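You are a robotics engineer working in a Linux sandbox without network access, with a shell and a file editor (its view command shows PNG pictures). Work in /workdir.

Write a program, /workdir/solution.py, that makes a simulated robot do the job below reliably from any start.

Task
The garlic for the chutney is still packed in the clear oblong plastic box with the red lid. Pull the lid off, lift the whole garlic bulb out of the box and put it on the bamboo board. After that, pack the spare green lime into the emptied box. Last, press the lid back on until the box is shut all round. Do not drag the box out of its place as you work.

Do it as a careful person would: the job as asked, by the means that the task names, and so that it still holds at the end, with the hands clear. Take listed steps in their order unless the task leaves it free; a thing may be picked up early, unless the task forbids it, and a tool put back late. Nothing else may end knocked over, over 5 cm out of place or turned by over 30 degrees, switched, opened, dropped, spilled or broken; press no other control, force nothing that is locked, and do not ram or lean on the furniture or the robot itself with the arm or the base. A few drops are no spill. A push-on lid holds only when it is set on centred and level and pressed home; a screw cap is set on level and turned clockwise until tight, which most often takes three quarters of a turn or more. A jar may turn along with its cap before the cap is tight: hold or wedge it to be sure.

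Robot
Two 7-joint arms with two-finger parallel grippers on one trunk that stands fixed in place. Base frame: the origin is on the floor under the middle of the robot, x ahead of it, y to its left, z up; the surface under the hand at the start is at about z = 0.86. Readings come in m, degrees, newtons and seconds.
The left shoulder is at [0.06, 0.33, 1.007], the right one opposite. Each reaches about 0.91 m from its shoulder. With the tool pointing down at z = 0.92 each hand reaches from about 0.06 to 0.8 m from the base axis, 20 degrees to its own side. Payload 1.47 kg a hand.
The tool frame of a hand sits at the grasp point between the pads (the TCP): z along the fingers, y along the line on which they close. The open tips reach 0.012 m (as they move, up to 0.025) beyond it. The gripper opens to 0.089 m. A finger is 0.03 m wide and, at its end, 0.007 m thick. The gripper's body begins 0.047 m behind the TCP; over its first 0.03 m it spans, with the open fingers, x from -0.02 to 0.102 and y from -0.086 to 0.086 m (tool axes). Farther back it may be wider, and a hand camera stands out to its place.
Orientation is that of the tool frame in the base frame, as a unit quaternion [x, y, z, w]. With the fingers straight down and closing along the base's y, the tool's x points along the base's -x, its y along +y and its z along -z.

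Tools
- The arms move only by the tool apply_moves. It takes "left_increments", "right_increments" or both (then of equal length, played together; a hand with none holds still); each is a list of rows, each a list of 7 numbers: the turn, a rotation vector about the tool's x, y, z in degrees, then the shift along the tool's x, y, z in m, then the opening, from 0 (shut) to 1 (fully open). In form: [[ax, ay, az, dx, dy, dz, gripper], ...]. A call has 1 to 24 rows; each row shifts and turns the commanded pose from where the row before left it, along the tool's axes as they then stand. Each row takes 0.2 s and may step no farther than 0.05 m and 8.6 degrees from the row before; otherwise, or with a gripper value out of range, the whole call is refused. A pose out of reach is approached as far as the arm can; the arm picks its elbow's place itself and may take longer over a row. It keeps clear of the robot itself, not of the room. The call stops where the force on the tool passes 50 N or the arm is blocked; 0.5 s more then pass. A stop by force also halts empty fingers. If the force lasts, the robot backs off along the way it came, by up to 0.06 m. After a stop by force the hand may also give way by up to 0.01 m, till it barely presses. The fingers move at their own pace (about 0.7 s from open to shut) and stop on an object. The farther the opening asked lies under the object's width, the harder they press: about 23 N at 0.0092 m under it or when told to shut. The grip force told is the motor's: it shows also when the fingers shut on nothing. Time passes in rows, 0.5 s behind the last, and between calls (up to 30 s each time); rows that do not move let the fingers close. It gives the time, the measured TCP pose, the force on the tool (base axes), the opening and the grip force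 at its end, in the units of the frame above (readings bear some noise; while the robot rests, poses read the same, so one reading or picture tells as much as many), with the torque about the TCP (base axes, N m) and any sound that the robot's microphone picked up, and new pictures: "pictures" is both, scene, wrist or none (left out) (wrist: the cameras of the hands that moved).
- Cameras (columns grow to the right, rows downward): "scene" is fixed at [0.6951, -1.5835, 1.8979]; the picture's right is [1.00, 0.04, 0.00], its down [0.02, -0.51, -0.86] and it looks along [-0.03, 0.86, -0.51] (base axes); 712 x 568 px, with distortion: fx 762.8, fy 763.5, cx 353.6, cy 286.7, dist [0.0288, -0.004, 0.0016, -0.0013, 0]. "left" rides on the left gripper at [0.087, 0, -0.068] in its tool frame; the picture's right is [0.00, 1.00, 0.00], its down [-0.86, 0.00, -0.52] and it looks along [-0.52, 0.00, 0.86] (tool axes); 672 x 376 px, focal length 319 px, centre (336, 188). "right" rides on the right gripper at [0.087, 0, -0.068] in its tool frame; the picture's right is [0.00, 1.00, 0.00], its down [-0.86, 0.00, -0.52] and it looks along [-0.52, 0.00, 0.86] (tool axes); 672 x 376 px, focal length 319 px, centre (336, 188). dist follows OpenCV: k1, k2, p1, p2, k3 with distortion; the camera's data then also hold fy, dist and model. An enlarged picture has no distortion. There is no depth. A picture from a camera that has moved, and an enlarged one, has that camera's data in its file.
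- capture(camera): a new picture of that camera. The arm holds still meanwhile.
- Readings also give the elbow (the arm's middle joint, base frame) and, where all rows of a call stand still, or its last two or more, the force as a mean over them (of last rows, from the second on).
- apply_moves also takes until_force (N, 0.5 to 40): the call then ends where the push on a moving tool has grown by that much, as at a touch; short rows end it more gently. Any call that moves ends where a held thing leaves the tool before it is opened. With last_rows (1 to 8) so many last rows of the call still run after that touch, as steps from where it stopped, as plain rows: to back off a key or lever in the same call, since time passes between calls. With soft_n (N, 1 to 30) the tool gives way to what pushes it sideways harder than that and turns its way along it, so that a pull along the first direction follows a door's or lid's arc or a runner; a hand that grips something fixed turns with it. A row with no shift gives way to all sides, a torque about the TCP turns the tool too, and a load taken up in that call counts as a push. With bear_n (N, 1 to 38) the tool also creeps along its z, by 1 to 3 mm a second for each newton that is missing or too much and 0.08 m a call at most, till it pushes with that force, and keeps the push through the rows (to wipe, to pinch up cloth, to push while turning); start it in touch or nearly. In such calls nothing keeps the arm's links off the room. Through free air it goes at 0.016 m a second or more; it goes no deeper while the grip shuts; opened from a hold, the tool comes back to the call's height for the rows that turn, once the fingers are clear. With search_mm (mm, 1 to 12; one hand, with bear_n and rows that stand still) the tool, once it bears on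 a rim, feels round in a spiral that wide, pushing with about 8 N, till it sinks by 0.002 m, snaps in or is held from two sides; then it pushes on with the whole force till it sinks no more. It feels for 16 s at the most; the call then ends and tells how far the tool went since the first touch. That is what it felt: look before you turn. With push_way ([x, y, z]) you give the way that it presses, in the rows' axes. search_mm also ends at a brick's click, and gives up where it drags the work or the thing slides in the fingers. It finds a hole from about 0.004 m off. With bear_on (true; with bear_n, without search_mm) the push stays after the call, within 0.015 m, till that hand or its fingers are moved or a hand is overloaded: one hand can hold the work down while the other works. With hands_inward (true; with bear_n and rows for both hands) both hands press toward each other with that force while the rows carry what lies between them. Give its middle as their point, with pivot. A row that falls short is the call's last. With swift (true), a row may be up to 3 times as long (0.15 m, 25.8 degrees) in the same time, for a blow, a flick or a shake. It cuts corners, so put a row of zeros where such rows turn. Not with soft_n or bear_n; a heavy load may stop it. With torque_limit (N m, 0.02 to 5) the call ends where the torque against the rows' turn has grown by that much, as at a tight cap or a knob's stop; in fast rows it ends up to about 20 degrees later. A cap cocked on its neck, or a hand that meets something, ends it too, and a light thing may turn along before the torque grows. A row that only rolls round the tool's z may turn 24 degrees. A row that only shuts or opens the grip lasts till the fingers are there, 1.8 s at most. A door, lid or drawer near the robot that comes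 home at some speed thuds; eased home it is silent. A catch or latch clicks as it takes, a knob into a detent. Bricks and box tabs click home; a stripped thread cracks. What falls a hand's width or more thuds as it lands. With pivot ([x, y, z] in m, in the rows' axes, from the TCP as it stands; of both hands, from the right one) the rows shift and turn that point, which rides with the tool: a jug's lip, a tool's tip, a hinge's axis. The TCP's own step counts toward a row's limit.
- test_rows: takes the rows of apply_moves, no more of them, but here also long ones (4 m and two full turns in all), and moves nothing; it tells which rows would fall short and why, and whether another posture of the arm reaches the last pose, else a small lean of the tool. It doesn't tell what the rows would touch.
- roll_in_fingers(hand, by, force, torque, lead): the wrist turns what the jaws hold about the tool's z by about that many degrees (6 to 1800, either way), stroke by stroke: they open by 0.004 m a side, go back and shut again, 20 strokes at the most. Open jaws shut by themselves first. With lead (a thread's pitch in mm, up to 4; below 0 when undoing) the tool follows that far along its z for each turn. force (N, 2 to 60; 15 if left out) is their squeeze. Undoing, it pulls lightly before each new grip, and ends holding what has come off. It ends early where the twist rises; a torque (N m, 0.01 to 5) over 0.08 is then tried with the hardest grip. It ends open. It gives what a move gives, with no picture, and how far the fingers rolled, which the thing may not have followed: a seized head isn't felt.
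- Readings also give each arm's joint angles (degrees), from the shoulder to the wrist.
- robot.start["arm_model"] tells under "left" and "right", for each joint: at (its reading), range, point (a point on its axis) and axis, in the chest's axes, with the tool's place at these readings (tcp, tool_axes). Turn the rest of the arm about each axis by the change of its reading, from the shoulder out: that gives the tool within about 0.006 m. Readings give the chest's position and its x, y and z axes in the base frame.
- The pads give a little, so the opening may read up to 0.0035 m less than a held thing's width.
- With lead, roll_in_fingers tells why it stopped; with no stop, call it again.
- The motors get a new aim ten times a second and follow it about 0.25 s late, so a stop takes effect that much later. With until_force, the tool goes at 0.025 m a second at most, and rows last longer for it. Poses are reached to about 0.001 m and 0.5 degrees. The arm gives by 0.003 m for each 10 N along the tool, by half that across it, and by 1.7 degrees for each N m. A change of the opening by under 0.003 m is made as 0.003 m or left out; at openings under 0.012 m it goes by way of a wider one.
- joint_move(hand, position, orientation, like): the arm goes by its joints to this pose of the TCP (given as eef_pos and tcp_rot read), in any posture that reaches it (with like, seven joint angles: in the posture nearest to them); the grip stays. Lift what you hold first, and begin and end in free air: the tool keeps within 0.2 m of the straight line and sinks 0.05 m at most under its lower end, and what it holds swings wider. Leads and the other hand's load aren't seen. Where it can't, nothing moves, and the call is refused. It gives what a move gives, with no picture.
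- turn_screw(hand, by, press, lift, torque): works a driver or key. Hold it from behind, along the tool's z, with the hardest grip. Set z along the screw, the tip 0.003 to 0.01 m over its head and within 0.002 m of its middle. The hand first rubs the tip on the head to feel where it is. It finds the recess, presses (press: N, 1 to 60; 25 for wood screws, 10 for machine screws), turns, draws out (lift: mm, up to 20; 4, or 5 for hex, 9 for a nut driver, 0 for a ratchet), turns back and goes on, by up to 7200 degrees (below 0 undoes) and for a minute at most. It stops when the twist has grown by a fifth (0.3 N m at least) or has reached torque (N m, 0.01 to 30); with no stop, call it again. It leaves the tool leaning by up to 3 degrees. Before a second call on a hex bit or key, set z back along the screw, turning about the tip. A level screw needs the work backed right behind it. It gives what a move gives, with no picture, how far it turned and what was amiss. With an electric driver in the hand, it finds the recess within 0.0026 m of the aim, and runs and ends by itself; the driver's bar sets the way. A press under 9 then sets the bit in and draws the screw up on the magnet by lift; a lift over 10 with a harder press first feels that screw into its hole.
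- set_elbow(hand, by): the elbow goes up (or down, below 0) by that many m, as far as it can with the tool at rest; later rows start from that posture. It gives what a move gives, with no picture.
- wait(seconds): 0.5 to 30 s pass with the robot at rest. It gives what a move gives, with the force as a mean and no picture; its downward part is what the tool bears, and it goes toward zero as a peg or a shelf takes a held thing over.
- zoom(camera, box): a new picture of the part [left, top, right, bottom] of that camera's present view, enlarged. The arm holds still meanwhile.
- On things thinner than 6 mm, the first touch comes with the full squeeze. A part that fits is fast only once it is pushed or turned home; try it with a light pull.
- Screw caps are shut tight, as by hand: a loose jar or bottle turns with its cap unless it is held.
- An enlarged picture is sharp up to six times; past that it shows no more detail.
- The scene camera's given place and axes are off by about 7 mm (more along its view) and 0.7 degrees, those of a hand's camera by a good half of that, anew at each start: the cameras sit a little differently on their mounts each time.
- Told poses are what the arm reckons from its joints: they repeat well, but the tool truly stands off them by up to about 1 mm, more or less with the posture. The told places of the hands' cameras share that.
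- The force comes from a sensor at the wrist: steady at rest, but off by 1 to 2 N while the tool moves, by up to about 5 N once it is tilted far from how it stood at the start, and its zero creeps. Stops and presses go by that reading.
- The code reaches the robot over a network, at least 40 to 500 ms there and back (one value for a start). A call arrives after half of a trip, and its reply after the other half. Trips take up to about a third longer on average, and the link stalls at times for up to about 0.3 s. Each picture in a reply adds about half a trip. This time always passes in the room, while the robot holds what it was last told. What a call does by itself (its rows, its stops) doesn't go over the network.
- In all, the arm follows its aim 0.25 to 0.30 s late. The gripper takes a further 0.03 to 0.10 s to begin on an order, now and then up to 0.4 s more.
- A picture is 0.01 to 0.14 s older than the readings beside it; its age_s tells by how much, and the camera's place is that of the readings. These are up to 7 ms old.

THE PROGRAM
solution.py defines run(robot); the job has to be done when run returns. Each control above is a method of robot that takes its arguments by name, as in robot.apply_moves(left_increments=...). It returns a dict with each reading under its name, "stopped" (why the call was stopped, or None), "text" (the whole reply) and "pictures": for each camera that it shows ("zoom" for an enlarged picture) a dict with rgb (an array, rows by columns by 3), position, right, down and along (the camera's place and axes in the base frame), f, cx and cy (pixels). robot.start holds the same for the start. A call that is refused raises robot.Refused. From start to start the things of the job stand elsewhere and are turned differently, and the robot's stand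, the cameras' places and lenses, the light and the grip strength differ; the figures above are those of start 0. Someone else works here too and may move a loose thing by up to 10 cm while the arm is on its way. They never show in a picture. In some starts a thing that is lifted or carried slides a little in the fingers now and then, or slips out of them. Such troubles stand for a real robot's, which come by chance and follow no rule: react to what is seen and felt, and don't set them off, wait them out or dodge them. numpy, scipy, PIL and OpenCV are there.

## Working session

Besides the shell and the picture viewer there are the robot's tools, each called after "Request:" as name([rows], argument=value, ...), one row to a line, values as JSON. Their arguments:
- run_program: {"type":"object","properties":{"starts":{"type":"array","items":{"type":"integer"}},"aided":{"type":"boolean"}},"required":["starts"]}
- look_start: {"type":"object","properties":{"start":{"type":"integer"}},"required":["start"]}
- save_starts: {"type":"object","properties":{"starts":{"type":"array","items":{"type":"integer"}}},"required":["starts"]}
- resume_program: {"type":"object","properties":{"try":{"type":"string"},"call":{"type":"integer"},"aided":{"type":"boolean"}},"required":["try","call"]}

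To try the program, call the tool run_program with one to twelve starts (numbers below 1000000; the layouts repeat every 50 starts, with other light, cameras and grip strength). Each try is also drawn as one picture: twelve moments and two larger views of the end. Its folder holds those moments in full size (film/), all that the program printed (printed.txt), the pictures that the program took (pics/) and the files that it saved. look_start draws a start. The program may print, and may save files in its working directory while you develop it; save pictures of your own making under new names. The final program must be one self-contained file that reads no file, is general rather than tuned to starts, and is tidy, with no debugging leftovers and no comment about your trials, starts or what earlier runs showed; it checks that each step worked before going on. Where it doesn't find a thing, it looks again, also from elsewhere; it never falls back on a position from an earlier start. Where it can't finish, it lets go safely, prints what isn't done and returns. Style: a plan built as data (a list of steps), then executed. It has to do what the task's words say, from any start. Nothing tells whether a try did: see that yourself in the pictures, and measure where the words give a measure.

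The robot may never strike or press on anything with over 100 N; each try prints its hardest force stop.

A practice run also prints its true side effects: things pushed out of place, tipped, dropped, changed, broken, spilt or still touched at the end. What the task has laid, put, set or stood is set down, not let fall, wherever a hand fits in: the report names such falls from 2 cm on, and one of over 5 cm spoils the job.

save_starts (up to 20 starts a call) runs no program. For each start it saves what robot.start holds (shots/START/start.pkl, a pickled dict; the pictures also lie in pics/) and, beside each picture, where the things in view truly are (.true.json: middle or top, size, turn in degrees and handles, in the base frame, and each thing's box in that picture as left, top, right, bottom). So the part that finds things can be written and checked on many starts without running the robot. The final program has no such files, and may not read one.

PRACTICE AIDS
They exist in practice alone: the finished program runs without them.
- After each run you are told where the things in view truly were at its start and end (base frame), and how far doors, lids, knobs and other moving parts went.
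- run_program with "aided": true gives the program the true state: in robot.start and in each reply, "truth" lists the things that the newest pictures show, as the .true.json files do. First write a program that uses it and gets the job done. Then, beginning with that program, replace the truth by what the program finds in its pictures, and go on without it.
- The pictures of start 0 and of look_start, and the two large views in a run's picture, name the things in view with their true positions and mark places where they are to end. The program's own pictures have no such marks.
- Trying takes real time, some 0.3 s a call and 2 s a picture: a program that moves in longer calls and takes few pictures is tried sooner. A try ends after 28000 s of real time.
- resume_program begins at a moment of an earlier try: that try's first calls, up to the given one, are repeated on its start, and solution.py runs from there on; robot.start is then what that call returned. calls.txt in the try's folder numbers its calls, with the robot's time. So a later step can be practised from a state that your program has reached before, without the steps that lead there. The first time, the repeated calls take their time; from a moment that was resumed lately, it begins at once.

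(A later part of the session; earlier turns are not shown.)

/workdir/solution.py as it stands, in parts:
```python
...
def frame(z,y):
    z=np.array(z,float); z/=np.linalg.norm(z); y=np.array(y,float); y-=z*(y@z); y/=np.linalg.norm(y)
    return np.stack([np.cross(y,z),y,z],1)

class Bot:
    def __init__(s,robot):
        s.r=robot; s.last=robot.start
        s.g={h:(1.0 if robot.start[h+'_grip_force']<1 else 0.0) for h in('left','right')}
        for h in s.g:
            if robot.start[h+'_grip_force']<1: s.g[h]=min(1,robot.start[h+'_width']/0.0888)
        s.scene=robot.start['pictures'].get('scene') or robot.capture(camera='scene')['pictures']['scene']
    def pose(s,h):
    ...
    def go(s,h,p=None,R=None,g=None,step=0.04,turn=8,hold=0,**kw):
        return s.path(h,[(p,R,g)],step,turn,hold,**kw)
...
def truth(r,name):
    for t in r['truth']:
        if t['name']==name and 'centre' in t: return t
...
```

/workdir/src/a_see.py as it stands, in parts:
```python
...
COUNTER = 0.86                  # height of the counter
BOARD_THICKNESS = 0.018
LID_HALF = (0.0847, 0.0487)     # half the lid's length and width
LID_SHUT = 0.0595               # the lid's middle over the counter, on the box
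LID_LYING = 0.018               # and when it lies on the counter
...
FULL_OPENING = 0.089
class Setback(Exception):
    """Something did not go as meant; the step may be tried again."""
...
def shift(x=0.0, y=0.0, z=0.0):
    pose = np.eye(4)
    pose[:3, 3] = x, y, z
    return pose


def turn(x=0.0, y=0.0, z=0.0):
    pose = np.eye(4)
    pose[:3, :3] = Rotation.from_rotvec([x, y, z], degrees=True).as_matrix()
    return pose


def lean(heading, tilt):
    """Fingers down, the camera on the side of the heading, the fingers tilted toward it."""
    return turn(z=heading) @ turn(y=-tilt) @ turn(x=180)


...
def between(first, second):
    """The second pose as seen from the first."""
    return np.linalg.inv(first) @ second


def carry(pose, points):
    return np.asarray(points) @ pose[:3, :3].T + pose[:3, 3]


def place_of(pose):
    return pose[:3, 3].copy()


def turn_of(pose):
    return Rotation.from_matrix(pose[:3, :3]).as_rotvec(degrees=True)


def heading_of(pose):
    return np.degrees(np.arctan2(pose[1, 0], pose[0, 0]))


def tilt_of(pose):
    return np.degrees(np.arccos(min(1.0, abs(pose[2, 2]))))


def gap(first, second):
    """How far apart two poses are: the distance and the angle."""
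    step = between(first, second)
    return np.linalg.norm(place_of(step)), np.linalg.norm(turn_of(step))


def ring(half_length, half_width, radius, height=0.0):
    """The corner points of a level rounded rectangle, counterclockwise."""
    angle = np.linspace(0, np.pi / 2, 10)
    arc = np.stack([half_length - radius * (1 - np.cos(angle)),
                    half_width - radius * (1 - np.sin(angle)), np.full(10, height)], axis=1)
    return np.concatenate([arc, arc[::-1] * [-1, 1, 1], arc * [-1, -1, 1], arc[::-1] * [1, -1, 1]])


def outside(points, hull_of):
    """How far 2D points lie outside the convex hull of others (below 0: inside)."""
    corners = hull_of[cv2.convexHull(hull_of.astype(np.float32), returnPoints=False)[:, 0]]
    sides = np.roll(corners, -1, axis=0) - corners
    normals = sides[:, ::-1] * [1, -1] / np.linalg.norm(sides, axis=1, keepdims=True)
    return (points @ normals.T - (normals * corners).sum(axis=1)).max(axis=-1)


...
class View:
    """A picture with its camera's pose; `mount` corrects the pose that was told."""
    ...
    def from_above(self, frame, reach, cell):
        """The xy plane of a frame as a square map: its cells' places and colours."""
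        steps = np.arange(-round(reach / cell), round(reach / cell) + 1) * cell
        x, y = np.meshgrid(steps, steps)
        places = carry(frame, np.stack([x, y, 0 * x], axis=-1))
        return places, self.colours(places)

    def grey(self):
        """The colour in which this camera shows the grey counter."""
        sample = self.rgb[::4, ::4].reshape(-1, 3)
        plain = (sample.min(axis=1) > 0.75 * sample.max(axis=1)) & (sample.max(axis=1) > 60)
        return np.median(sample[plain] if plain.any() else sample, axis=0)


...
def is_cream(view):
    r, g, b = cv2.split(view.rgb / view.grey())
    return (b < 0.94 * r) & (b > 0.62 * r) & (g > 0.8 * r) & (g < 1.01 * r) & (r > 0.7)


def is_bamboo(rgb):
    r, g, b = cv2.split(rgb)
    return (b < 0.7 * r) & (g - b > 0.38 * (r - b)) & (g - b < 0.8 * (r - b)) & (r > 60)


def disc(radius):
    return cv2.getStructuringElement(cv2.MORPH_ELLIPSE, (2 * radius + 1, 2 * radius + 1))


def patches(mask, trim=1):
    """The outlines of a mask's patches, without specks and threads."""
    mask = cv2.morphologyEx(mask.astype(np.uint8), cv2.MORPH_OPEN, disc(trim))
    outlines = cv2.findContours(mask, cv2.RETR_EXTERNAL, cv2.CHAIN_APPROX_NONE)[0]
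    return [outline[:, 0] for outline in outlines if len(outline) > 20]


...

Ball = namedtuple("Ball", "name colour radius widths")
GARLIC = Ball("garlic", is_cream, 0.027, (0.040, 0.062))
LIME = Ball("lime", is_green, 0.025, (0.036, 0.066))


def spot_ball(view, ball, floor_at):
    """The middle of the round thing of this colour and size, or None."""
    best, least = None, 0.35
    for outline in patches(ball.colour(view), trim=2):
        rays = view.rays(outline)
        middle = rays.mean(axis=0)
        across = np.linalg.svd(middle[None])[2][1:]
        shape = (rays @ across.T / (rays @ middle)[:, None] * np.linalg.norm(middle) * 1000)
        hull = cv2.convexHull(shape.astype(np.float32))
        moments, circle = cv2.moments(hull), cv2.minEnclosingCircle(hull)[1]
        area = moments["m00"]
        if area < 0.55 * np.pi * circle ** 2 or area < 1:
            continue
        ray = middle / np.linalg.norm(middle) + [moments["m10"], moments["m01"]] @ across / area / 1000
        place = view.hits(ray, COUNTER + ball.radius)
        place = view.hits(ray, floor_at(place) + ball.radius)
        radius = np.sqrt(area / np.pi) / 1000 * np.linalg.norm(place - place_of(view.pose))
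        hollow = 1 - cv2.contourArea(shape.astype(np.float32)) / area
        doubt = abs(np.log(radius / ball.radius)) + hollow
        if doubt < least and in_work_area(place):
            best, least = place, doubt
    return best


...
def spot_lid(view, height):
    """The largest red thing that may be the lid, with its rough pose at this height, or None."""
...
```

View /workdir/m.png

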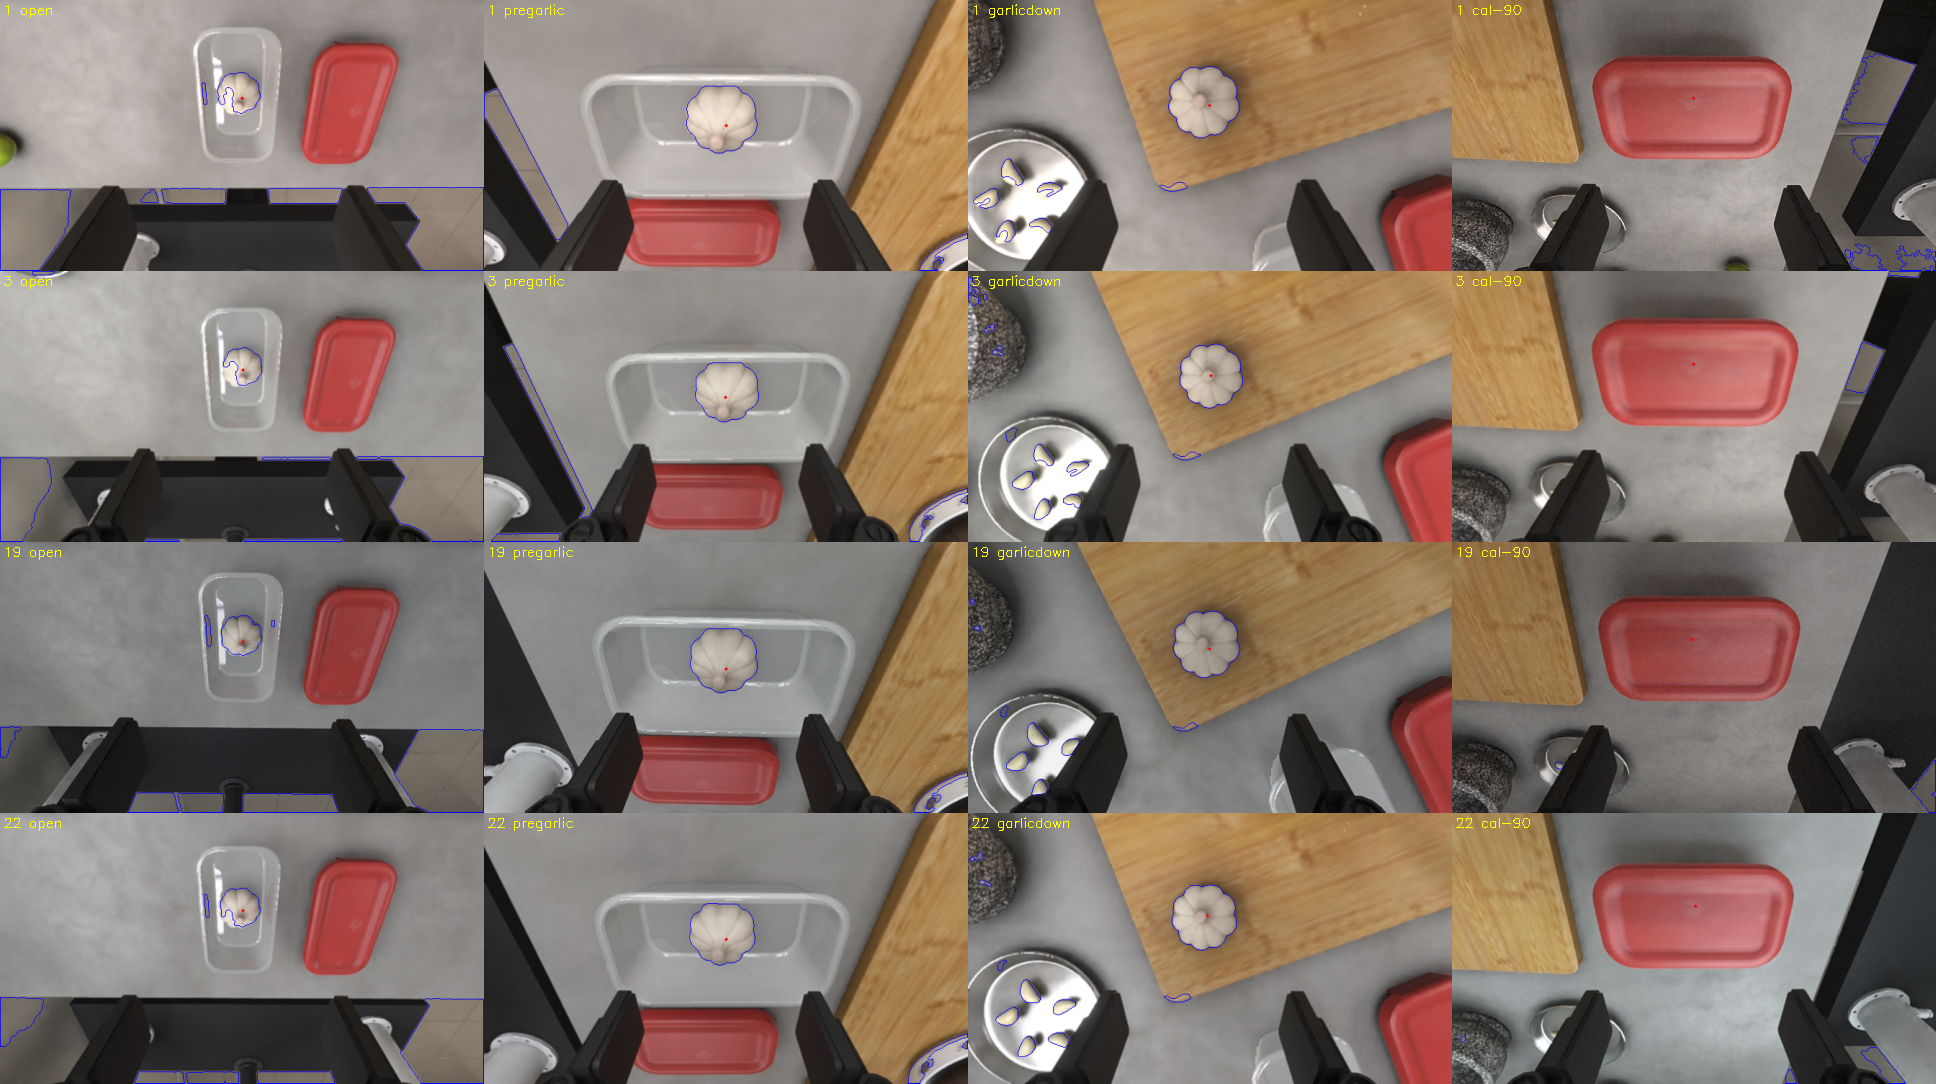

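```bash
cd /workdir && python - <<'E'
s=open('src/a_see.py').read()
s=s.replace('''    return (b < 0.94 * r) & (b > 0.62 * r) & (g > 0.8 * r) & (g < 1.01 * r) & (r > 0.7)
''','''    cream = (b < 0.95 * r) & (b > 0.62 * r) & (g > 0.8 * r) & (g < 1.01 * r) & (r > 0.7)
    return ndimage.binary_propagation(ndimage.binary_erosion(cream & (r > 1.15)), mask=cream)
''')
s=s.replace('''Ball = namedtuple("Ball", "name colour radius widths")
GARLIC = Ball("garlic", is_cream, 0.027, (0.040, 0.062))
LIME = Ball("lime", is_green, 0.025, (0.036, 0.066))
''','''Ball = namedtuple("Ball", "name colour radius middle")     # middle: its height over its floor
GARLIC = Ball("garlic", is_cream, 0.026, 0.020)
LIME = Ball("lime", is_green, 0.025, 0.024)
''')
s=s.replace('COUNTER + ball.radius','COUNTER + ball.middle').replace('floor_at(place) + ball.radius','floor_at(place) + ball.middle').replace('ball.radius)) + hollow','ball.radius)) + hollow / 2')
s=s.replace('''def disc(radius):''','''def is_bare(rgb, grey):
    """Where a map shows nothing but the counter: no colour, no deep shade and no edges."""
    tint = np.log(rgb / grey)
    shade = cv2.GaussianBlur(tint.mean(axis=2), (0, 0), 0.7)
    edges = cv2.morphologyEx(shade, cv2.MORPH_GRADIENT, disc(1))
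    return (np.ptp(tint, axis=2) < 0.2) & (abs(shade) < 0.6) & (edges < 0.17)


def disc(radius):''')
s=s.replace('''BOARD_THICKNESS = 0.018
''','''BOARD_THICKNESS = 0.018
BOX_FLOOR = 0.004
''')
open('src/a_see.py','w').write(s)
E
cat > src/b_arm.py <<'E'


# ---------------------------------------------------------------- moving

CRUISE = COUNTER + 0.13         # height of an empty hand on its way
CARRY = COUNTER + 0.11          # and of one that carries something
LENS = shift(0.087, 0, -0.068) @ turn(y=-31) @ turn(z=90)      # the camera in the tool's frame
REST_POSTURE = np.array([5, 0, 0, 90, 0, 90, 5])               # left arm, elbow up
HOLD_POSTURE = np.array([55, 15, 10, 140, -105, 70, 155])      # left arm, hand nearly level


class Arm:
    """One arm, moved by poses. It keeps track of its aim, its load and what it has heard."""

    def __init__(self, robot, name):
        self.robot, self.name = robot, name
        self.side = 1 if name == "left" else -1
        self.shoulder = np.array([0.06, 0.33 * self.side, 1.007])
        self.reply = robot.start
        self.aim = self.pose()
        self.grip = 1.0
        self.mount = np.eye(4)
        self.taken_at = None        # the pose at which the load was taken; None when empty
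        self.heard = ""

    def pose(self):
        pose = shift(*self.reply[f"{self.name}_eef_pos"])
        pose[:3, :3] = Rotation.from_quat(self.reply[f"{self.name}_tcp_rot"]).as_matrix()
        return pose

    def width(self):
        return self.reply[f"{self.name}_width"]

    def reaches(self, pose):
        """Whether the wrist joint comes within the arm's length of the shoulder."""
        x, y, z = carry(np.linalg.inv(pose @ shift(z=-0.247)), self.shoulder)
        return np.hypot(np.hypot(x, y) - 0.076, z) < 0.635

    def call(self, control, **arguments):
        try:
            self.reply = control(**arguments)
        except self.robot.Refused as refusal:
            raise Setback(f"the {self.name} arm refused: {refusal}") from None
        self.heard += " ".join(line for line in self.reply["text"].splitlines() if "heard" in line)

    def rows(self, poses, pace):
        rows, last = [], self.aim
        for pose in poses:
            distance, angle = gap(last, pose)
            count = int(np.ceil(max(distance / pace, angle / 8) - 1e-3))
            step = between(last, pose)
            spin, slide = turn_of(step) / max(count, 1), place_of(step) / max(count, 1)
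            for _ in range(count):
                rows.append([*spin.tolist(), *slide.tolist(), self.grip])
                slide = slide @ turn(*spin)[:3, :3]
            last = pose if count else last
        return rows

    def move(self, *poses, grip=None, pace=0.04, rest=0, touch=None):
        """Goes straight through the poses. With `touch`, tells whether that force ended it."""
        self.grip = self.grip if grip is None else float(grip)
        rows = self.rows(poses, pace) + [[0.0] * 6 + [self.grip]] * rest
        options = {"until_force": touch} if touch else {}
        for first in range(0, len(rows), 24):
            self.call(self.robot.apply_moves,
                      **{f"{self.name}_increments": rows[first:first + 24]}, **options)
            stopped, short = self.reply["stopped"], "out of reach" in self.reply["text"]
            if stopped or short:
                self.aim = self.pose()
            if stopped and "left the tool" in stopped:
                self.taken_at = None
                raise Setback(f"the load slipped out of the {self.name} hand")
            if stopped and touch and "force" in stopped:
                return True
            if stopped or (short and gap(self.aim, poses[-1])[0] > 0.01):
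                raise Setback(f"the {self.name} hand did not get there: {stopped or 'out of reach'}")
        self.aim = poses[-1] if poses and rows and not short else self.aim
        return False

    def feel(self, pose, force=2.5, pace=0.003):
        """Goes slowly toward the pose and tells whether something was touched on the way."""
        return self.move(pose, pace=pace, touch=force)

    def travel(self, pose, grip=None, rest=0):
        """Goes up to a clear height, across, and down to the pose."""
        loaded = self.taken_at is not None
        height = CARRY if loaded else CRUISE
        way = [shift(z=max(0, height - end[2, 3])) @ end for end in (self.aim, pose)]
        if abs(heading_of(self.aim) - heading_of(pose)) > 150:
            way.insert(1, shift(*(place_of(way[0]) + place_of(way[1])) / 2) @ lean(0, 15))
        self.move(*way, pose, grip=grip, pace=0.025 if loaded else 0.04, rest=rest)

    def swing(self, pose, posture):
        """Goes by the joints, to arrive in the posture nearest to the one given."""
        self.call(self.robot.joint_move, hand=self.name, position=place_of(pose).tolist(),
                  orientation=Rotation.from_matrix(pose[:3, :3]).as_quat().tolist(),
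                  like=[float(angle) for angle in posture])
        self.aim = self.pose()
        if gap(self.aim, pose)[0] > 0.01:
            raise Setback(f"the {self.name} arm did not get there")

    def park(self):
        """Goes to rest high up on its own side."""
        home = shift(0.42, 0.29 * self.side, COUNTER + 0.27) @ lean(0, 10)
        if gap(self.aim, home)[0] > 0.02:
            self.move(shift(z=max(0, CRUISE + 0.05 - self.aim[2, 3])) @ self.aim)
            self.swing(home, REST_POSTURE * [self.side, 1, self.side, 1, self.side, 1, self.side])

    def view(self):
        self.call(self.robot.capture, camera=self.name)
        return View(self.reply["pictures"][self.name], self.mount)

    def look_at(self, place, heading=0, distance=0.28, tilt=None):
        """A view of the place with the fingers open, leaning as far as the reach calls for."""
        if tilt is None:
            tilt = np.clip((place[0] - 0.3) * 100, 0, 45) if abs(heading) < 45 else 5
        for more in (0, 10, 20, 30):
            pose = lean(heading, tilt + more)
            pose = shift(*(place - carry(pose @ LENS, [0, -0.12 * distance, distance]))) @ pose
            if self.reaches(pose):
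                self.travel(pose, grip=1, rest=2)
                return self.view()
        raise Setback(f"the {self.name} hand can't look there")

    def grasp(self, narrowest, widest):
        """Shuts the fingers and makes sure that something of the right width is between them."""
        self.move(grip=0, rest=3)
        if not narrowest < self.width() < widest:
            raise Setback(f"the {self.name} hand shut to {self.width():.3f} m")

    def release(self, back=0.1):
        """Opens the fingers a little, and draws them back."""
        self.taken_at = None
        self.move(grip=min(1, (self.width() + 0.02) / FULL_OPENING), rest=3)
        self.move(self.aim @ shift(z=-back), pace=0.02, rest=2)

    def set_down(self, pose, early=0.02):
        """Lowers the load till it rests, which it should with the hand at this pose, and lets go."""
        self.travel(shift(z=max(0.015, CARRY - pose[2, 3])) @ pose)
        if not self.feel(shift(z=-0.02) @ pose, pace=0.004) or self.aim[2, 3] > pose[2, 3] + early:
            raise Setback("the load did not come to rest at the height expected")
        self.release()

    def let_go(self):
        """Puts any load back where it came from, and takes the hand out of the way."""
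        if self.taken_at is not None:
            self.set_down(self.taken_at, early=0.04)
        elif self.aim[2, 3] < CRUISE - 0.005:
            self.move(self.aim @ shift(z=-0.006 * (self.width() < 0.005)))
            self.release(back=0.06)
        self.park()
E
cat > src/c_job.py <<'E'


# ---------------------------------------------------------------- the job

SEAT = shift(z=LID_SHUT)        # the shut lid in the box's frame, which lies on the counter
PINCH = (0.043, 0.029)          # the tool beside and over the lid's middle, pinching its raised rim
LID_OUTLINE = ring(*LID_HALF, 0.03)
HAND = np.array([[x, y * side, z] for side in (1, -1) for x, y, z in (
    (-0.015, 0.040, 0.016), (0.015, 0.040, 0.016), (-0.015, 0.050, 0.016), (0.015, 0.050, 0.016),
    (-0.016, 0.042, -0.01), (0.016, 0.042, -0.01), (-0.016, 0.062, -0.01), (0.016, 0.062, -0.01),
    (-0.02, 0.075, -0.03), (0.02, 0.075, -0.03), (-0.02, 0.086, -0.047), (0.102, 0.086, -0.047),
    (-0.02, 0.0, -0.047), (0.102, 0.0, -0.047), (-0.057, 0.03, -0.089))])
LOOKOUTS = ((0, 0), (-0.03, 0.27), (0.2, 0.03), (0, -0.22), (0.17, 0.27), (0.2, -0.22), (-0.12, 0.1))


class Job:
    """The steps of the job, their checks, and what has been seen so far."""

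    def __init__(self, robot):
        self.robot = robot
        self.left, self.right = Arm(robot, "left"), Arm(robot, "right")
        self.box = self.lid = None      # poses
        self.board = None               # outline
        self.seen = {}                  # the last known place of each thing
        self.holding_box = False
        self.bumps = 0                  # grasps that met something; the next one comes another way
        self.shut_height = None

    # -- finding things

    def arm_for(self, place):
        """The arm for work at this place, with the other one out of its way."""
        arm = self.left if place[1] > self.seen["box"][1] - 0.12 else self.right
        return self.alone(arm)

    def alone(self, arm):
        (self.right if arm is self.left else self.left).park()
        return arm

    def search(self, name, spot):
        """Looks for a thing, first where it was last seen and then from one lookout after another."""
        last = self.seen.get(name, self.seen["box"])
        lookouts = [self.seen["box"] * [1, 1, 0] + [x, y, COUNTER] for x, y in LOOKOUTS]
        for place in sorted(lookouts, key=lambda place: np.linalg.norm(place - last)):
            try:
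                found = spot(self.arm_for(place).look_at(place, distance=0.34))
            except Setback as setback:
                print(f"Looking for the {name}: {setback}")
                continue
            if found is not None:
                return found
        raise Setback(f"the {name} was not found")

    def floor_at(self, place):
        if self.box is not None and self.inside_box(place):
            return COUNTER + BOX_FLOOR
        if self.board is not None and outside(place[:2], self.board) < 0:
            return COUNTER + BOARD_THICKNESS
        if self.lid is not None and self.lid[2, 3] < COUNTER + 0.025:
            if outside(place[:2], carry(self.lid, LID_OUTLINE)[:, :2]) < 0:
                return self.lid[2, 3] + 0.004
        return COUNTER

    def inside_box(self, place):
        return outside(place[:2], carry(self.box, LID_OUTLINE)[:, :2]) < -0.01

    def spot(self, view, ball):
        place = spot_ball(view, ball, self.floor_at)
        if place is not None:
            self.seen[ball.name] = place
        return place

    def find_ball(self, ball):
        return self.search(ball.name, lambda view: self.spot(view, ball))

    def sight_lid(self, arm):
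        """A view of the whole lid from this arm, and the lid's rough pose."""
        for attempt in range(3):
            place = self.seen["lid"]
            view = self.alone(arm).look_at(place, distance=0.25)
            spotted = spot_lid(view, place[2])
            if spotted is None:
                spotted = self.search("lid", lambda view: spot_lid(view, place[2]))
            self.seen["lid"] = place_of(spotted.pose)
            if np.linalg.norm(self.seen["lid"] - place) < 0.025:
                return view, spotted.pose
        raise Setback("the lid does not stay in view")

    def locate_lid(self):
        """The lid's pose, however it lies, as the right hand sees it from two sides."""
        view, guess = self.sight_lid(self.right)
        views = [view, self.right.look_at(place_of(guess), heading=70, distance=0.22)]
        self.lid = fit_lid(views, guess, [0.02, 0.02, 0.03, 15, 15, 10]).pose
        self.seen["lid"] = place_of(self.lid)
        return self.lid

    def locate_box(self, view):
        """The open box's pose in this view, or else wherever it is found."""
        box = fit_box(view, self.box)
        if box is None:
            box = self.search("box", lambda view: fit_box(view, self.box))
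        moved = gap(box, self.box)[0] > 0.008
        self.box, self.seen["box"] = box, place_of(box)
        return moved

    def board_spot(self, view):
        """The nearest spot on the board that is well away from its edge and from what is on it."""
        top = shift(*self.seen["board"][:2], COUNTER + BOARD_THICKNESS)
        places, colours = view.from_above(top, 0.45, 0.005)
        bamboo = is_bamboo(colours) & (abs(colours).sum(axis=2) > 10)
        outline = max(patches(bamboo), key=cv2.contourArea, default=None)
        if outline is None or cv2.contourArea(outline) * 0.005 ** 2 < 0.02:
            return None
        self.board = places[outline[:, 1], outline[:, 0], :2]
        inward = -outside(places[..., :2], self.board)
        clutter = ndimage.binary_opening(~bamboo & (inward > 0.01))
        room = ndimage.distance_transform_edt(~clutter) * 0.005 if clutter.any() else inward * 0 + 1
        for needed in (0.11, 0.09, 0.07):
            spots = places[(inward > 0.055) & (room > needed)]
            if len(spots):
                return spots[np.linalg.norm(spots - self.left.shoulder, axis=1).argmin()]
        return None

    def free_spot(self, arm, wish, half_length, half_width):
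        """The pose nearest to the wish at which a rectangle of this size lies on bare counter."""
        view = self.alone(arm).look_at(place_of(wish), distance=0.34)
        places, colours = view.from_above(wish, 0.25, 0.005)
        bare = is_bare(colours, view.grey())
        bare &= outside(places[..., :2], carry(self.box, LID_OUTLINE)[:, :2]) > 0.03
        bare |= np.abs(np.linalg.norm(places - self.seen["lid"], axis=2)) < 0
        size = (2 * round(half_width / 0.005) + 1, 2 * round(half_length / 0.005) + 1)
        spots = places[ndimage.minimum_filter(bare, size, mode="constant")]
        global DBG; DBG = colours, bare
        if not len(spots):
            raise Setback("no free spot on the counter was found")
        spot = spots[np.linalg.norm(spots - place_of(wish), axis=1).argmin()]
        return shift(*(spot - place_of(wish))) @ wish

    def survey(self):
        """Finds the box by its lid, and from views all round it how each camera really sits."""
        views = [View(picture) for picture in self.robot.start["pictures"].values()]
        if "lid" not in self.seen:
            spotted = [spot for view in views if (spot := spot_lid(view, COUNTER + LID_SHUT))]
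            whole = 3.7 * LID_HALF[0] * LID_HALF[1]
            best = min(spotted, key=lambda spot: abs(spot.area - whole), default=None)
            self.seen["lid"] = place_of(best.pose) if best else np.array([0.5, 0, COUNTER + LID_SHUT])
            self.seen["box"] = self.seen["lid"]
            for view in views:
                self.spot(view, LIME)
        self.left.park()
        for arm in (self.right, self.left):
            arm.mount = np.eye(4)
            view, guess = self.sight_lid(arm)
            views = [view] + [arm.look_at(place_of(guess), heading, 0.2) for heading in (80, -80)]
            lid, arm.mount = fit_lid(views, guess, [0.02, 0.02, 0.002, 0, 0, 5], [0.004] * 3 + [0.4] * 3)
            self.lid, self.box = lid, lid @ np.linalg.inv(SEAT)
            self.seen["lid"], self.seen["box"] = place_of(lid), place_of(self.box)

    def box_is_known(self):
        return self.box is not None and abs(self.box[2, 3] - COUNTER) < 0.006

    # -- the garlic and the lime

    def grasps(self, arm, ball, place):
        """Tool poses that take the ball at this place, the most promising first."""
        if self.inside_box(place):
            x, y, _ = carry(np.linalg.inv(self.box), place)
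            return [self.box @ shift(np.clip(x, -limit, limit), np.clip(y, -0.012, 0.012), 0.029)
                    @ lean(90, 0) for limit in (0.022, 0.012, 0.03)]
        middle = shift(*place[:2], self.floor_at(place) + 0.024)
        if abs(place[1] - self.box[1, 3]) > 0.28:
            # Far to the side a wall may be near: reach out, with the hand's bulk toward the box.
            ways = [(90, 40), (75, 45), (105, 45)]
        else:
            ways = [(heading, tilt) for tilt in (0, 20, 35) for heading in (90, 60, 30, 0, -30, -60)]
        poses = [middle @ lean(heading * arm.side, tilt) @ shift(aside, 0, -0.005 - tilt / 2e4)
                 for aside in (0, 0.007, -0.007) for heading, tilt in ways]
        poses = [pose for pose in poses if arm.reaches(pose) and arm.reaches(pose @ shift(z=-0.1))]
        if not poses:
            raise Setback(f"the {ball.name} is out of reach")
        return sorted(poses, key=lambda pose: -min(self.clearance(pose), 0.008))

    def clearance(self, pose):
        """How far the open hand stays from the box, the lid and the board on its way to the pose."""
        points = np.concatenate([carry(pose @ shift(z=-back), HAND) for back in (0, 0.015, 0.03)])
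        blocks = [(carry(self.box, LID_OUTLINE)[:, :2], COUNTER + 0.068),
                  (carry(self.lid, LID_OUTLINE)[:, :2], self.lid[2, 3] + 0.009)]
        if self.board is not None:
            blocks.append((self.board, COUNTER + BOARD_THICKNESS))
        return min(np.maximum(outside(points[:, :2], outline), 2 * (points[:, 2] - top)).min()
                   for outline, top in blocks)

    def take(self, ball, place):
        """Picks the ball up, following it if it is no longer where it was seen. Gives the arm."""
        for attempt in range(4):
            arm = self.arm_for(place)
            choices = self.grasps(arm, ball, place)
            grasp = choices[self.bumps % len(choices)]
            arm.travel(grasp @ shift(z=-0.1), grip=0.9, rest=2)
            view, before = arm.view(), place
            if self.inside_box(place):
                self.locate_box(view)
            place = self.spot(view, ball)
            if place is None:
                place = self.find_ball(ball)
            elif np.linalg.norm(place - before) < 0.012:
                break
        else:
            raise Setback(f"the {ball.name} does not stay in one place")
        choices = self.grasps(arm, ball, place)
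        grasp = min(choices[self.bumps % len(choices):], key=lambda pose: gap(pose, grasp)[1] // 5)
        arm.move(grasp @ shift(z=-0.065))
        if arm.feel(grasp, force=3.5, pace=0.005) and gap(arm.aim, grasp)[0] > 0.008:
            self.bumps += 1
            raise Setback(f"the fingers met something on their way to the {ball.name}")
        arm.grasp(0.035, 0.068)
        arm.taken_at, self.bumps = arm.aim, 0
        arm.move(arm.aim @ shift(z=(arm.aim[2, 3] - CARRY) / -arm.aim[2, 2]), pace=0.015)
        return arm

    def lay(self, arm, ball, spot):
        """Sets the ball down on this spot, leaning the hand outward no more than the reach needs."""
        outward = np.degrees(np.arctan2(*(spot - arm.shoulder)[1::-1]))
        for tilt in range(0, 50, 5):
            pose = shift(*spot) @ shift(z=0.028) @ lean(outward, tilt)
            if arm.reaches(shift(z=CARRY - pose[2, 3]) @ pose) and arm.reaches(pose @ shift(z=-0.1)):
                arm.set_down(pose)
                self.seen[ball.name] = place_of(pose)
                return
        raise Setback(f"the spot for the {ball.name} is out of reach")

    def unpack_garlic(self):
        self.seen.setdefault("board", carry(self.box, [0.2, 0, 0]))
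        spot = self.seen["board"] = self.search("board", self.board_spot)
        self.lay(self.take(GARLIC, self.find_ball(GARLIC)), GARLIC, spot)

    def garlic_is_on_board(self):
        def on_board(view):
            self.board_spot(view)
            return self.spot(view, GARLIC)
        return outside(self.search("garlic", on_board)[:2], self.board) < -0.025

    def pack_lime(self):
        arm = self.take(LIME, self.find_ball(LIME))
        for attempt in range(3):
            arm.travel(self.box @ shift(y=-0.01, z=0.125) @ lean(90, 0), rest=2)
            box = fit_box(arm.view(), self.box)
            if box is None:
                raise Setback("the box is not where it was")
            moved, self.box = gap(box, self.box)[0], box
            if moved < 0.01:
                break
        arm.set_down(self.box @ shift(z=BOX_FLOOR + 0.028) @ lean(90, 0))
        self.seen["lime"] = place_of(self.box)

    def lime_is_in_box(self):
        def in_box(view):
            self.locate_box(view)
            return self.spot(view, LIME)
        return self.inside_box(self.search("lime", in_box))

    # -- the lid

    def clear_way(self):
        """Moves the lime aside if it lies where the hand has to go to hold the box."""
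        place = self.find_ball(LIME)
        x, y, _ = carry(np.linalg.inv(self.box), place)
        if -0.35 < x < 0.03 and abs(y) < 0.125:
            spot = self.free_spot(self.left, self.box @ shift(-0.04, 0.21), 0.06, 0.05)
            self.lay(self.take(LIME, place), LIME, place_of(spot))

    def hold_box(self):
        """Takes the near end of the box in the left hand, below the lid."""
        arm = self.left
        for attempt in range(3):
            self.holding_box = True
            arm.swing(self.box @ shift(-0.14, 0, 0.14) @ lean(0, 68), HOLD_POSTURE)
            arm.move(self.box @ shift(-0.14, 0, 0.1) @ lean(0, 68), grip=1, rest=2)
            view = arm.view()
            spotted = spot_lid(view, self.lid[2, 3])
            if spotted is None:
                raise Setback("the box is not where it was")
            box = fit_lid([view], self.box @ SEAT, [0.03, 0.03, 0, 0, 0, 10]).pose @ np.linalg.inv(SEAT)
            moved, self.box = gap(box, self.box)[0], box
            if moved < 0.008:
                break
        way = [self.box @ shift(x, 0, z) @ lean(0, 68) for x, z in ((-0.115, 0.028), (-0.058, 0.0255))]
        if arm.move(*way, pace=0.005, touch=4):
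            raise Setback("the left hand met something on its way to the box")
        arm.grasp(0.07, 0.085)

    def release_box(self):
        if self.holding_box:
            arm = self.left
            arm.move(grip=1, rest=3)
            x, _, z = place_of(between(self.box, arm.aim))
            back = shift(*self.box[:3, 0] * min(0, -0.125 - x)) @ arm.aim
            arm.move(back, shift(z=max(0, 0.16 - z)) @ back, pace=0.02)
            self.holding_box = False
            arm.park()

    def pinch_on(self, along):
        """The tool's pose on the lid for pinching its rim, on the long side away from the box."""
        beside = np.linalg.inv(self.lid)[1] @ (self.box @ SEAT)[:, 3]
        return shift(along, PINCH[0] * (1 if beside < -0.01 else -1), PINCH[1]) @ lean(0, 0)

    def take_lid(self, along=0.0):
        """Pinches the lid and lifts it. Gives the lid's pose in the tool's frame."""
        arm, pinch = self.right, self.pinch_on(along)
        arm.travel(self.lid @ pinch @ shift(z=-0.03), grip=0.4, rest=2)
        lid = fit_lid([arm.view()], self.lid, [0.01, 0.01, 0.0005, 0.2, 0.2, 5]).pose
        if gap(lid, self.lid)[0] > 0.008:
            raise Setback("the lid has moved")
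        arm.move(lid @ pinch @ shift(z=-0.008), pace=0.02)
        if not arm.feel(lid @ pinch @ shift(z=0.008), force=2, pace=0.002):
            raise Setback("the lid was not felt")
        arm.grasp(0.008, 0.017)
        arm.taken_at, self.lid = arm.aim, lid
        held = between(arm.pose(), lid)
        arm.move(shift(z=0.016) @ arm.aim, pace=0.002)
        return self.lid_in_hand(held)

    def lid_in_hand(self, held):
        """Where the lid sits in the tool's frame now."""
        view = self.right.view()
        tool = self.right.pose()
        lid = fit_lid([view], tool @ held, [0.004, 0.002, 0.001, 2, 3, 1]).pose
        if gap(lid, tool @ held)[0] > 0.012:
            raise Setback("the lid did not come along")
        return between(tool, lid)

    def lid_spot(self):
        return self.free_spot(self.right, self.box @ shift(-0.025, -0.15), 0.1, 0.062)

    def lay_lid(self, spot, held):
        self.right.set_down(spot @ shift(z=LID_LYING) @ np.linalg.inv(held))
        self.lid = spot @ shift(z=LID_LYING)
        self.seen["lid"] = place_of(self.lid)

    def lies_aside(self, lid):
        apart = outside(carry(lid, LID_OUTLINE)[:, :2], carry(self.box, LID_OUTLINE)[:, :2]).min()
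        return lid[2, 3] < COUNTER + LID_LYING + 0.006 and tilt_of(lid) < 8 and apart > 0.003

    def open_box(self):
        lid = self.locate_lid()
        if self.lies_aside(lid):
            return
        if abs(lid[2, 3] - self.box[2, 3] - LID_SHUT) > 0.004 or tilt_of(lid) > 2.5:
            spot = self.lid_spot()
            self.lay_lid(spot, self.take_lid())
            return
        self.box = shift(*lid[:2, 3], self.box[2, 3]) @ turn(z=heading_of(lid))
        self.seen["box"] = place_of(self.box)
        spot = self.lid_spot()
        self.clear_way()
        self.alone(self.left)
        self.hold_box()
        self.lay_lid(spot, self.take_lid(along=-0.035))
        self.release_box()

    def lid_is_aside(self):
        return self.lies_aside(self.locate_lid())

    def set_lid_on(self):
        arm = self.right
        if self.is_seated(self.locate_lid()):
            return
        if not self.lies_aside(self.lid):
            spot = self.lid_spot()
            self.lay_lid(spot, self.take_lid())
            self.locate_lid()
        for attempt in range(3):
            arm.travel(self.box @ SEAT @ shift(z=0.03) @ self.pinch_on(0), grip=0.4, rest=2)
            if not self.locate_box(arm.view()):
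                break
            self.alone(arm)
        held = self.take_lid()
        seat = self.box @ SEAT
        arm.travel(seat @ shift(z=0.025) @ np.linalg.inv(held), rest=2)
        self.lower_lid(seat, self.lid_in_hand(held))

    def lower_lid(self, seat, held):
        arm, tool = self.right, np.linalg.inv(held)
        arm.move(seat @ shift(z=0.018) @ tool, pace=0.01)
        arm.feel(seat @ shift(z=0.001) @ tool, force=3, pace=0.002)
        arm.release()
        self.seen["lid"] = place_of(seat)

    def is_seated(self, lid):
        off = between(self.box @ SEAT, lid)
        return np.linalg.norm(off[:2, 3]) < 0.007 and abs(off[2, 3]) < 0.0035 and tilt_of(off) < 1.6

    def lid_is_seated(self):
        return self.is_seated(self.locate_lid())

    def press_lid(self):
        """Presses on the middle of the lid with the shut fingers."""
        arm = self.right
        touch = shift(*place_of(self.lid)[:2], self.box[2, 3] + LID_SHUT + PINCH[1])
        touch = touch @ lean(heading_of(self.lid), 0)
        arm.travel(shift(z=0.012) @ touch, grip=0, rest=3)
        if not arm.feel(shift(z=-0.005) @ touch, force=2, pace=0.002):
            raise Setback("the lid was not felt")
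        touch, arm.heard = arm.aim, ""
        arm.move(shift(z=0.003) @ touch)
        arm.move(shift(z=-0.022) @ touch, pace=0.02, rest=3)
        arm.move(shift(z=0.006) @ touch, pace=0.02)
        arm.feel(shift(z=-0.005) @ touch, force=2, pace=0.002)
        self.shut_height = touch[2, 3] - arm.aim[2, 3]
        arm.move(shift(z=0.05) @ touch)

    def box_is_shut(self):
        return self.lid_is_seated() and "snap" in self.right.heard

    def withdraw(self):
        """Lets go of everything, safely, and takes both hands out of the way."""
        for action in (self.right.let_go, self.release_box, self.left.let_go):
            for attempt in range(3):
                try:
                    action()
                    break
                except Setback as setback:
                    print(f"While letting go: {setback}")


# ---------------------------------------------------------------- the plan

Step = namedtuple("Step", "words action check back")       # back: steps to go back on a failure
PLAN = [
    Step("find the box", Job.survey, Job.box_is_known, 0),
    Step("pull the lid off", Job.open_box, Job.lid_is_aside, 0),
    Step("put the garlic on the board", Job.unpack_garlic, Job.garlic_is_on_board, 0),
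    Step("pack the lime into the box", Job.pack_lime, Job.lime_is_in_box, 0),
    Step("set the lid on the box", Job.set_lid_on, Job.lid_is_seated, 0),
    Step("press the lid home", Job.press_lid, Job.box_is_shut, 1),
]
TRIES = 6


def carry_out(job, step):
    """Does one step and tells whether its check then holds."""
    try:
        step.action(job)
        if step.check(job):
            print(f"Done: {step.words}")
            return True
        print(f"Not yet done: {step.words} (the check does not hold)")
    except Setback as setback:
        print(f"Not yet done: {step.words} ({setback})")
        job.withdraw()
    return False


def run(robot):
    job, index, failures = Job(robot), 0, [0] * len(PLAN)
    while index < len(PLAN) and max(failures) < TRIES:
        if carry_out(job, PLAN[index]):
            index += 1
        else:
            failures[index] += 1
            index -= PLAN[index].back
    job.withdraw()
    for step in PLAN[index:]:
        print(f"NOT DONE: {step.words}")
E
cat > src/dev.py <<'E'


# ---------------------------------------------------------------- dev harness
import pickle, sys, traceback
np.set_printoptions(precision=4, suppress=True, linewidth=200)
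LOG = []
class Spy:
    def __init__(s, r):
        s.r = r; s.start = r.start; s.Refused = r.Refused; s.n = 0; s.truth = {}; s.elbow = 0; s.note(r.start, 'start')
    def note(s, l, tag):
        for t in l.get('truth', []):
            if 'centre' in t and t['name'] in ('lid', 'food box', 'lime', 'garlic bulb', 'bamboo board'):
                o = s.truth.get(t['name'])
                if o and np.linalg.norm(np.array(o['centre']) - t['centre']) > 0.0012:
                    print('      TRUE', t['name'], o['centre'], '->', t['centre'], t.get('yaw'), t.get('tilt'))
                s.truth[t['name']] = t
        for k, p in l.get('pictures', {}).items():
            LOG.append(dict(tag=tag, n=s.n, cam=k, pic={**p, 'rgb': cv2.imencode('.png', p['rgb'])[1]}, truth=dict(s.truth),
                            read={a: b for a, b in l.items() if a.startswith(('left', 'right'))}))
    def __getattr__(s, name):
        f = getattr(s.r, name)
        def g(**kw):
            st = [x.name for x in traceback.extract_stack() if x.name not in ('g', 'call', 'run', 'carry_out', '<module>', 'RUN', 'main', '<lambda>', 'w')]
            tag = '/'.join(st[-4:])
            try: l = f(**kw)
            except s.Refused as e:
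                print('   REFUSED', tag, e); raise
            s.n += 1
            h = kw.get('hand') or kw.get('camera') or ('left' if 'left_increments' in kw else 'right')
            if h == 'scene': h = 'right'
            R = Rotation.from_quat(l[h + '_tcp_rot']).as_matrix()
            ex = [x[:150] for x in l['text'].split('\n') if not x.startswith(('left_', 'right_', 'time', 'chest', 'left joints', 'right joints', 'stopped in', 'stops so', 'truth', 'picture'))]
            if name != 'capture':
                print(f"   {s.n:3d} t={l['time']} {tag} {h[0]} p={l[h+'_eef_pos']} hd={np.degrees(np.arctan2(R[1,0],R[0,0])):.1f} tl={np.degrees(np.arccos(-R[2,2])):.1f} F={l[h+'_ft_force']} w={l[h+'_width']} ey={l[h+'_elbow'][1]:.2f}",
                      'STOP ' + str(l['stopped'])[:90] if l['stopped'] else '', ex or '')
            else: print(f'   {s.n:3d} picture {tag}', ex or '')
            s.elbow = max(s.elbow, l['left_elbow'][1])
            s.note(l, tag)
            return l
        return g
def desc(T): return None if T is None else f'{place_of(T)} {turn_of(T).round(2)}'
_fl, _fb, _sb = fit_lid, fit_box, spot_ball
def fit_lid(*a, **k):
    try: r = _fl(*a, **k)
    except Setback as e: print('      fit_lid fails', e, globals().get('DBG') if isinstance(globals().get('DBG'), list) else ''); raise
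    print('      lid', desc(r.pose), DBG); LOG[-1]['fit'] = r.pose; return r
def fit_box(*a, **k):
    r = _fb(*a, **k); print('      box', desc(r), DBG); LOG[-1]['box'] = r; return r
def spot_ball(v, b, f):
    r = _sb(v, b, f); print('      ball', b.name, r); return r
_view = Arm.view
def view(self):
    v = _view(self); LOG[-1]['mount'] = self.mount; return v
Arm.view = view
RUN = run
def run(robot):
    spy = Spy(robot)
    try: RUN(spy)
    finally:
        print('max elbow y', spy.elbow)
        pickle.dump(LOG, open('log.pkl', 'wb'))
E
cat > mk.sh <<'E'
#!/bin/bash
cd /workdir; cat src/a_see.py src/b_arm.py src/c_job.py "$@" > solution.py; python -c "import ast;ast.parse(open('solution.py').read())"; python -m pyflakes solution.py 2>/dev/null; wc -l solution.py
E
chmod +x mk.sh; ./mk.sh src/dev.py
```

```text
1021 solution.py
```

Request:
run_program(starts=[1], aided=true)

```text
start 1: the program crashed; ended at 15 s after 5 calls; force stops 0; side effects: none; picture: runs/013_start1/film.png
truly, at the start (base frame, m): food box middle [0.58, 0.03, 0.89], turned 0.0 degrees; garlic bulb middle [0.579, 0.029, 0.89], turned -90.0 degrees; bamboo board middle [0.863, -0.115, 0.869], turned -94.0 degrees; lime middle [0.494, 0.385, 0.884]; food box top [0.58, 0.03, 0.864], turned 0.0 degrees; lid middle [0.58, 0.03, 0.919], turned 0.0 degrees
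truly, at the end (base frame, m): food box middle [0.58, 0.03, 0.89], turned 0.0 degrees; garlic bulb middle [0.579, 0.029, 0.89], turned -90.0 degrees; bamboo board middle [0.863, -0.115, 0.869], turned -94.0 degrees; lime middle [0.494, 0.385, 0.884]; food box top [0.58, 0.03, 0.864], turned 0.0 degrees; lid middle [0.58, 0.03, 0.919], turned 0.0 degrees; garlic clove middle [0.732, 0.242, 0.87], turned -142.0 degrees; garlic clove middle [0.764, 0.223, 0.87], turned -90.0 degrees; garlic clove middle [0.738, 0.279, 0.87], turned 126.0 degrees; small steel plate middle [0.76, 0.255, 0.868], turned -90.0 degrees; garlic clove middle [0.79, 0.249, 0.87], turned 2.0 degrees; garlic clove middle [0.775, 0.281, 0.87], turned 94.0 degrees; tempering pan middle [0.812, -0.169, 0.917], turned -90.0 degrees; small steel bowl middle [0.73, 0.435, 0.88], turned -90.0 degrees; flowered dish middle [0.874, -0.146, 0.892], turned -90.0 degrees; steel spoon middle [0.877, -0.2, 0.93], turned -84.0 degrees
      ball lime [0.4905 0.3716 0.884 ]
      ball lime None
      ball lime [0.4952 0.3861 0.884 ]
     1 t=4.1 _run_code/survey/park/swing l p=[0.4197, 0.2897, 1.1305] hd=-0.1 tl=9.9 F=[-0.1, 0.0, 0.0] w=0.0888 ey=0.38  
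     2 t=7.3 sight_lid/look_at/travel/move r p=[0.4063, -0.0812, 1.1894] hd=-99.0 tl=9.8 F=[-0.3, -0.3, 0.0] w=0.0888 ey=-0.32  ['right hand out of reach, approached as far as the arm can: row 11 (row 11: joint 1, 7 at its end (1 is at the shoulder); short by 0.004 m and 4.0 degr']
Not yet done: find the box (the right hand did not get there: out of reach)
     3 t=12.0 withdraw/let_go/park/swing r p=[0.4202, -0.2895, 1.1293] hd=0.0 tl=9.9 F=[-0.1, -0.4, -0.2] w=0.0888 ey=-0.38  
     4 t=14.9 sight_lid/look_at/travel/move r p=[0.5206, 0.0254, 1.0715] hd=-0.4 tl=28.4 F=[-0.5, -0.3, 0.0] w=0.0888 ey=-0.28  
max elbow y 0.377
Traceback (most recent call last):
  File "solution.py", line 1018, in run
    try: RUN(spy)
         ~~~^^^^^
  File "solution.py", line 953, in run
    if carry_out(job, PLAN[index]):
       ~~~~~~~~~^^^^^^^^^^^^^^^^^^
  File "solution.py", line 939, in carry_out
    step.action(job)
    ~~~~~~~~~~~^^^^^
  File "solution.py", line 649, in survey
    view, guess = self.sight_lid(arm)
                  ~~~~~~~~~~~~~~^^^^^
  File "solution.py", line 576, in sight_lid
    view = self.alone(arm).look_at(place, distance=0.25)
  File "solution.py", line 467, in look_at
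    return self.view()
           ~~~~~~~~~^^
  File "solution.py", line 1013, in view
    v = _view(self); LOG[-1]['mount'] = self.mount; return v
  File "solution.py", line 455, in view
    self.call(self.robot.capture, camera=self.name)
    ~~~~~~~~~^^^^^^^^^^^^^^^^^^^^^^^^^^^^^^^^^^^^^^
  File "solution.py", line 386, in call
    self.reply = control(**arguments)
                 ~~~~~~~^^^^^^^^^^^^^
  File "solution.py", line 991, in g
    R = Rotation.from_quat(l[h + '_tcp_rot']).as_matrix()
                           ~^^^^^^^^^^^^^^^^
KeyError: 'right_tcp_rot'
```

```bash
cd /workdir && python - <<'E'
s=open('src/b_arm.py').read()
s=s.replace('''        self.call(self.robot.capture, camera=self.name)
        return View(self.reply["pictures"][self.name], self.mount)''','''        return View(self.robot.capture(camera=self.name)["pictures"][self.name], self.mount)''')
open('src/b_arm.py','w').write(s)
s=open('src/c_job.py').read()
s=s.replace('''        self.left.park()
        for arm in (self.right, self.left):''','''        self.left.park()
        self.right.park()
        for arm in (self.right, self.left):''')
open('src/c_job.py','w').write(s)
s=open('src/dev.py').read()
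s=s.replace('''            s.n += 1
''','''            s.n += 1
            l = {**{k: v for k, v in s.last.items() if k.startswith(('left', 'right', 'time'))}, **l}; s.last = l
''').replace("s.r = r; s.start","s.last = r.start; s.r = r; s.start").replace("l['text'].split","l.get('text','').split")
open('src/dev.py','w').write(s)
E
./mk.sh src/dev.py; wc -l src/*
```

```text
1022 solution.py
  345 src/a_see.py
  150 src/b_arm.py
  465 src/c_job.py
   62 src/dev.py
 1022 total
```

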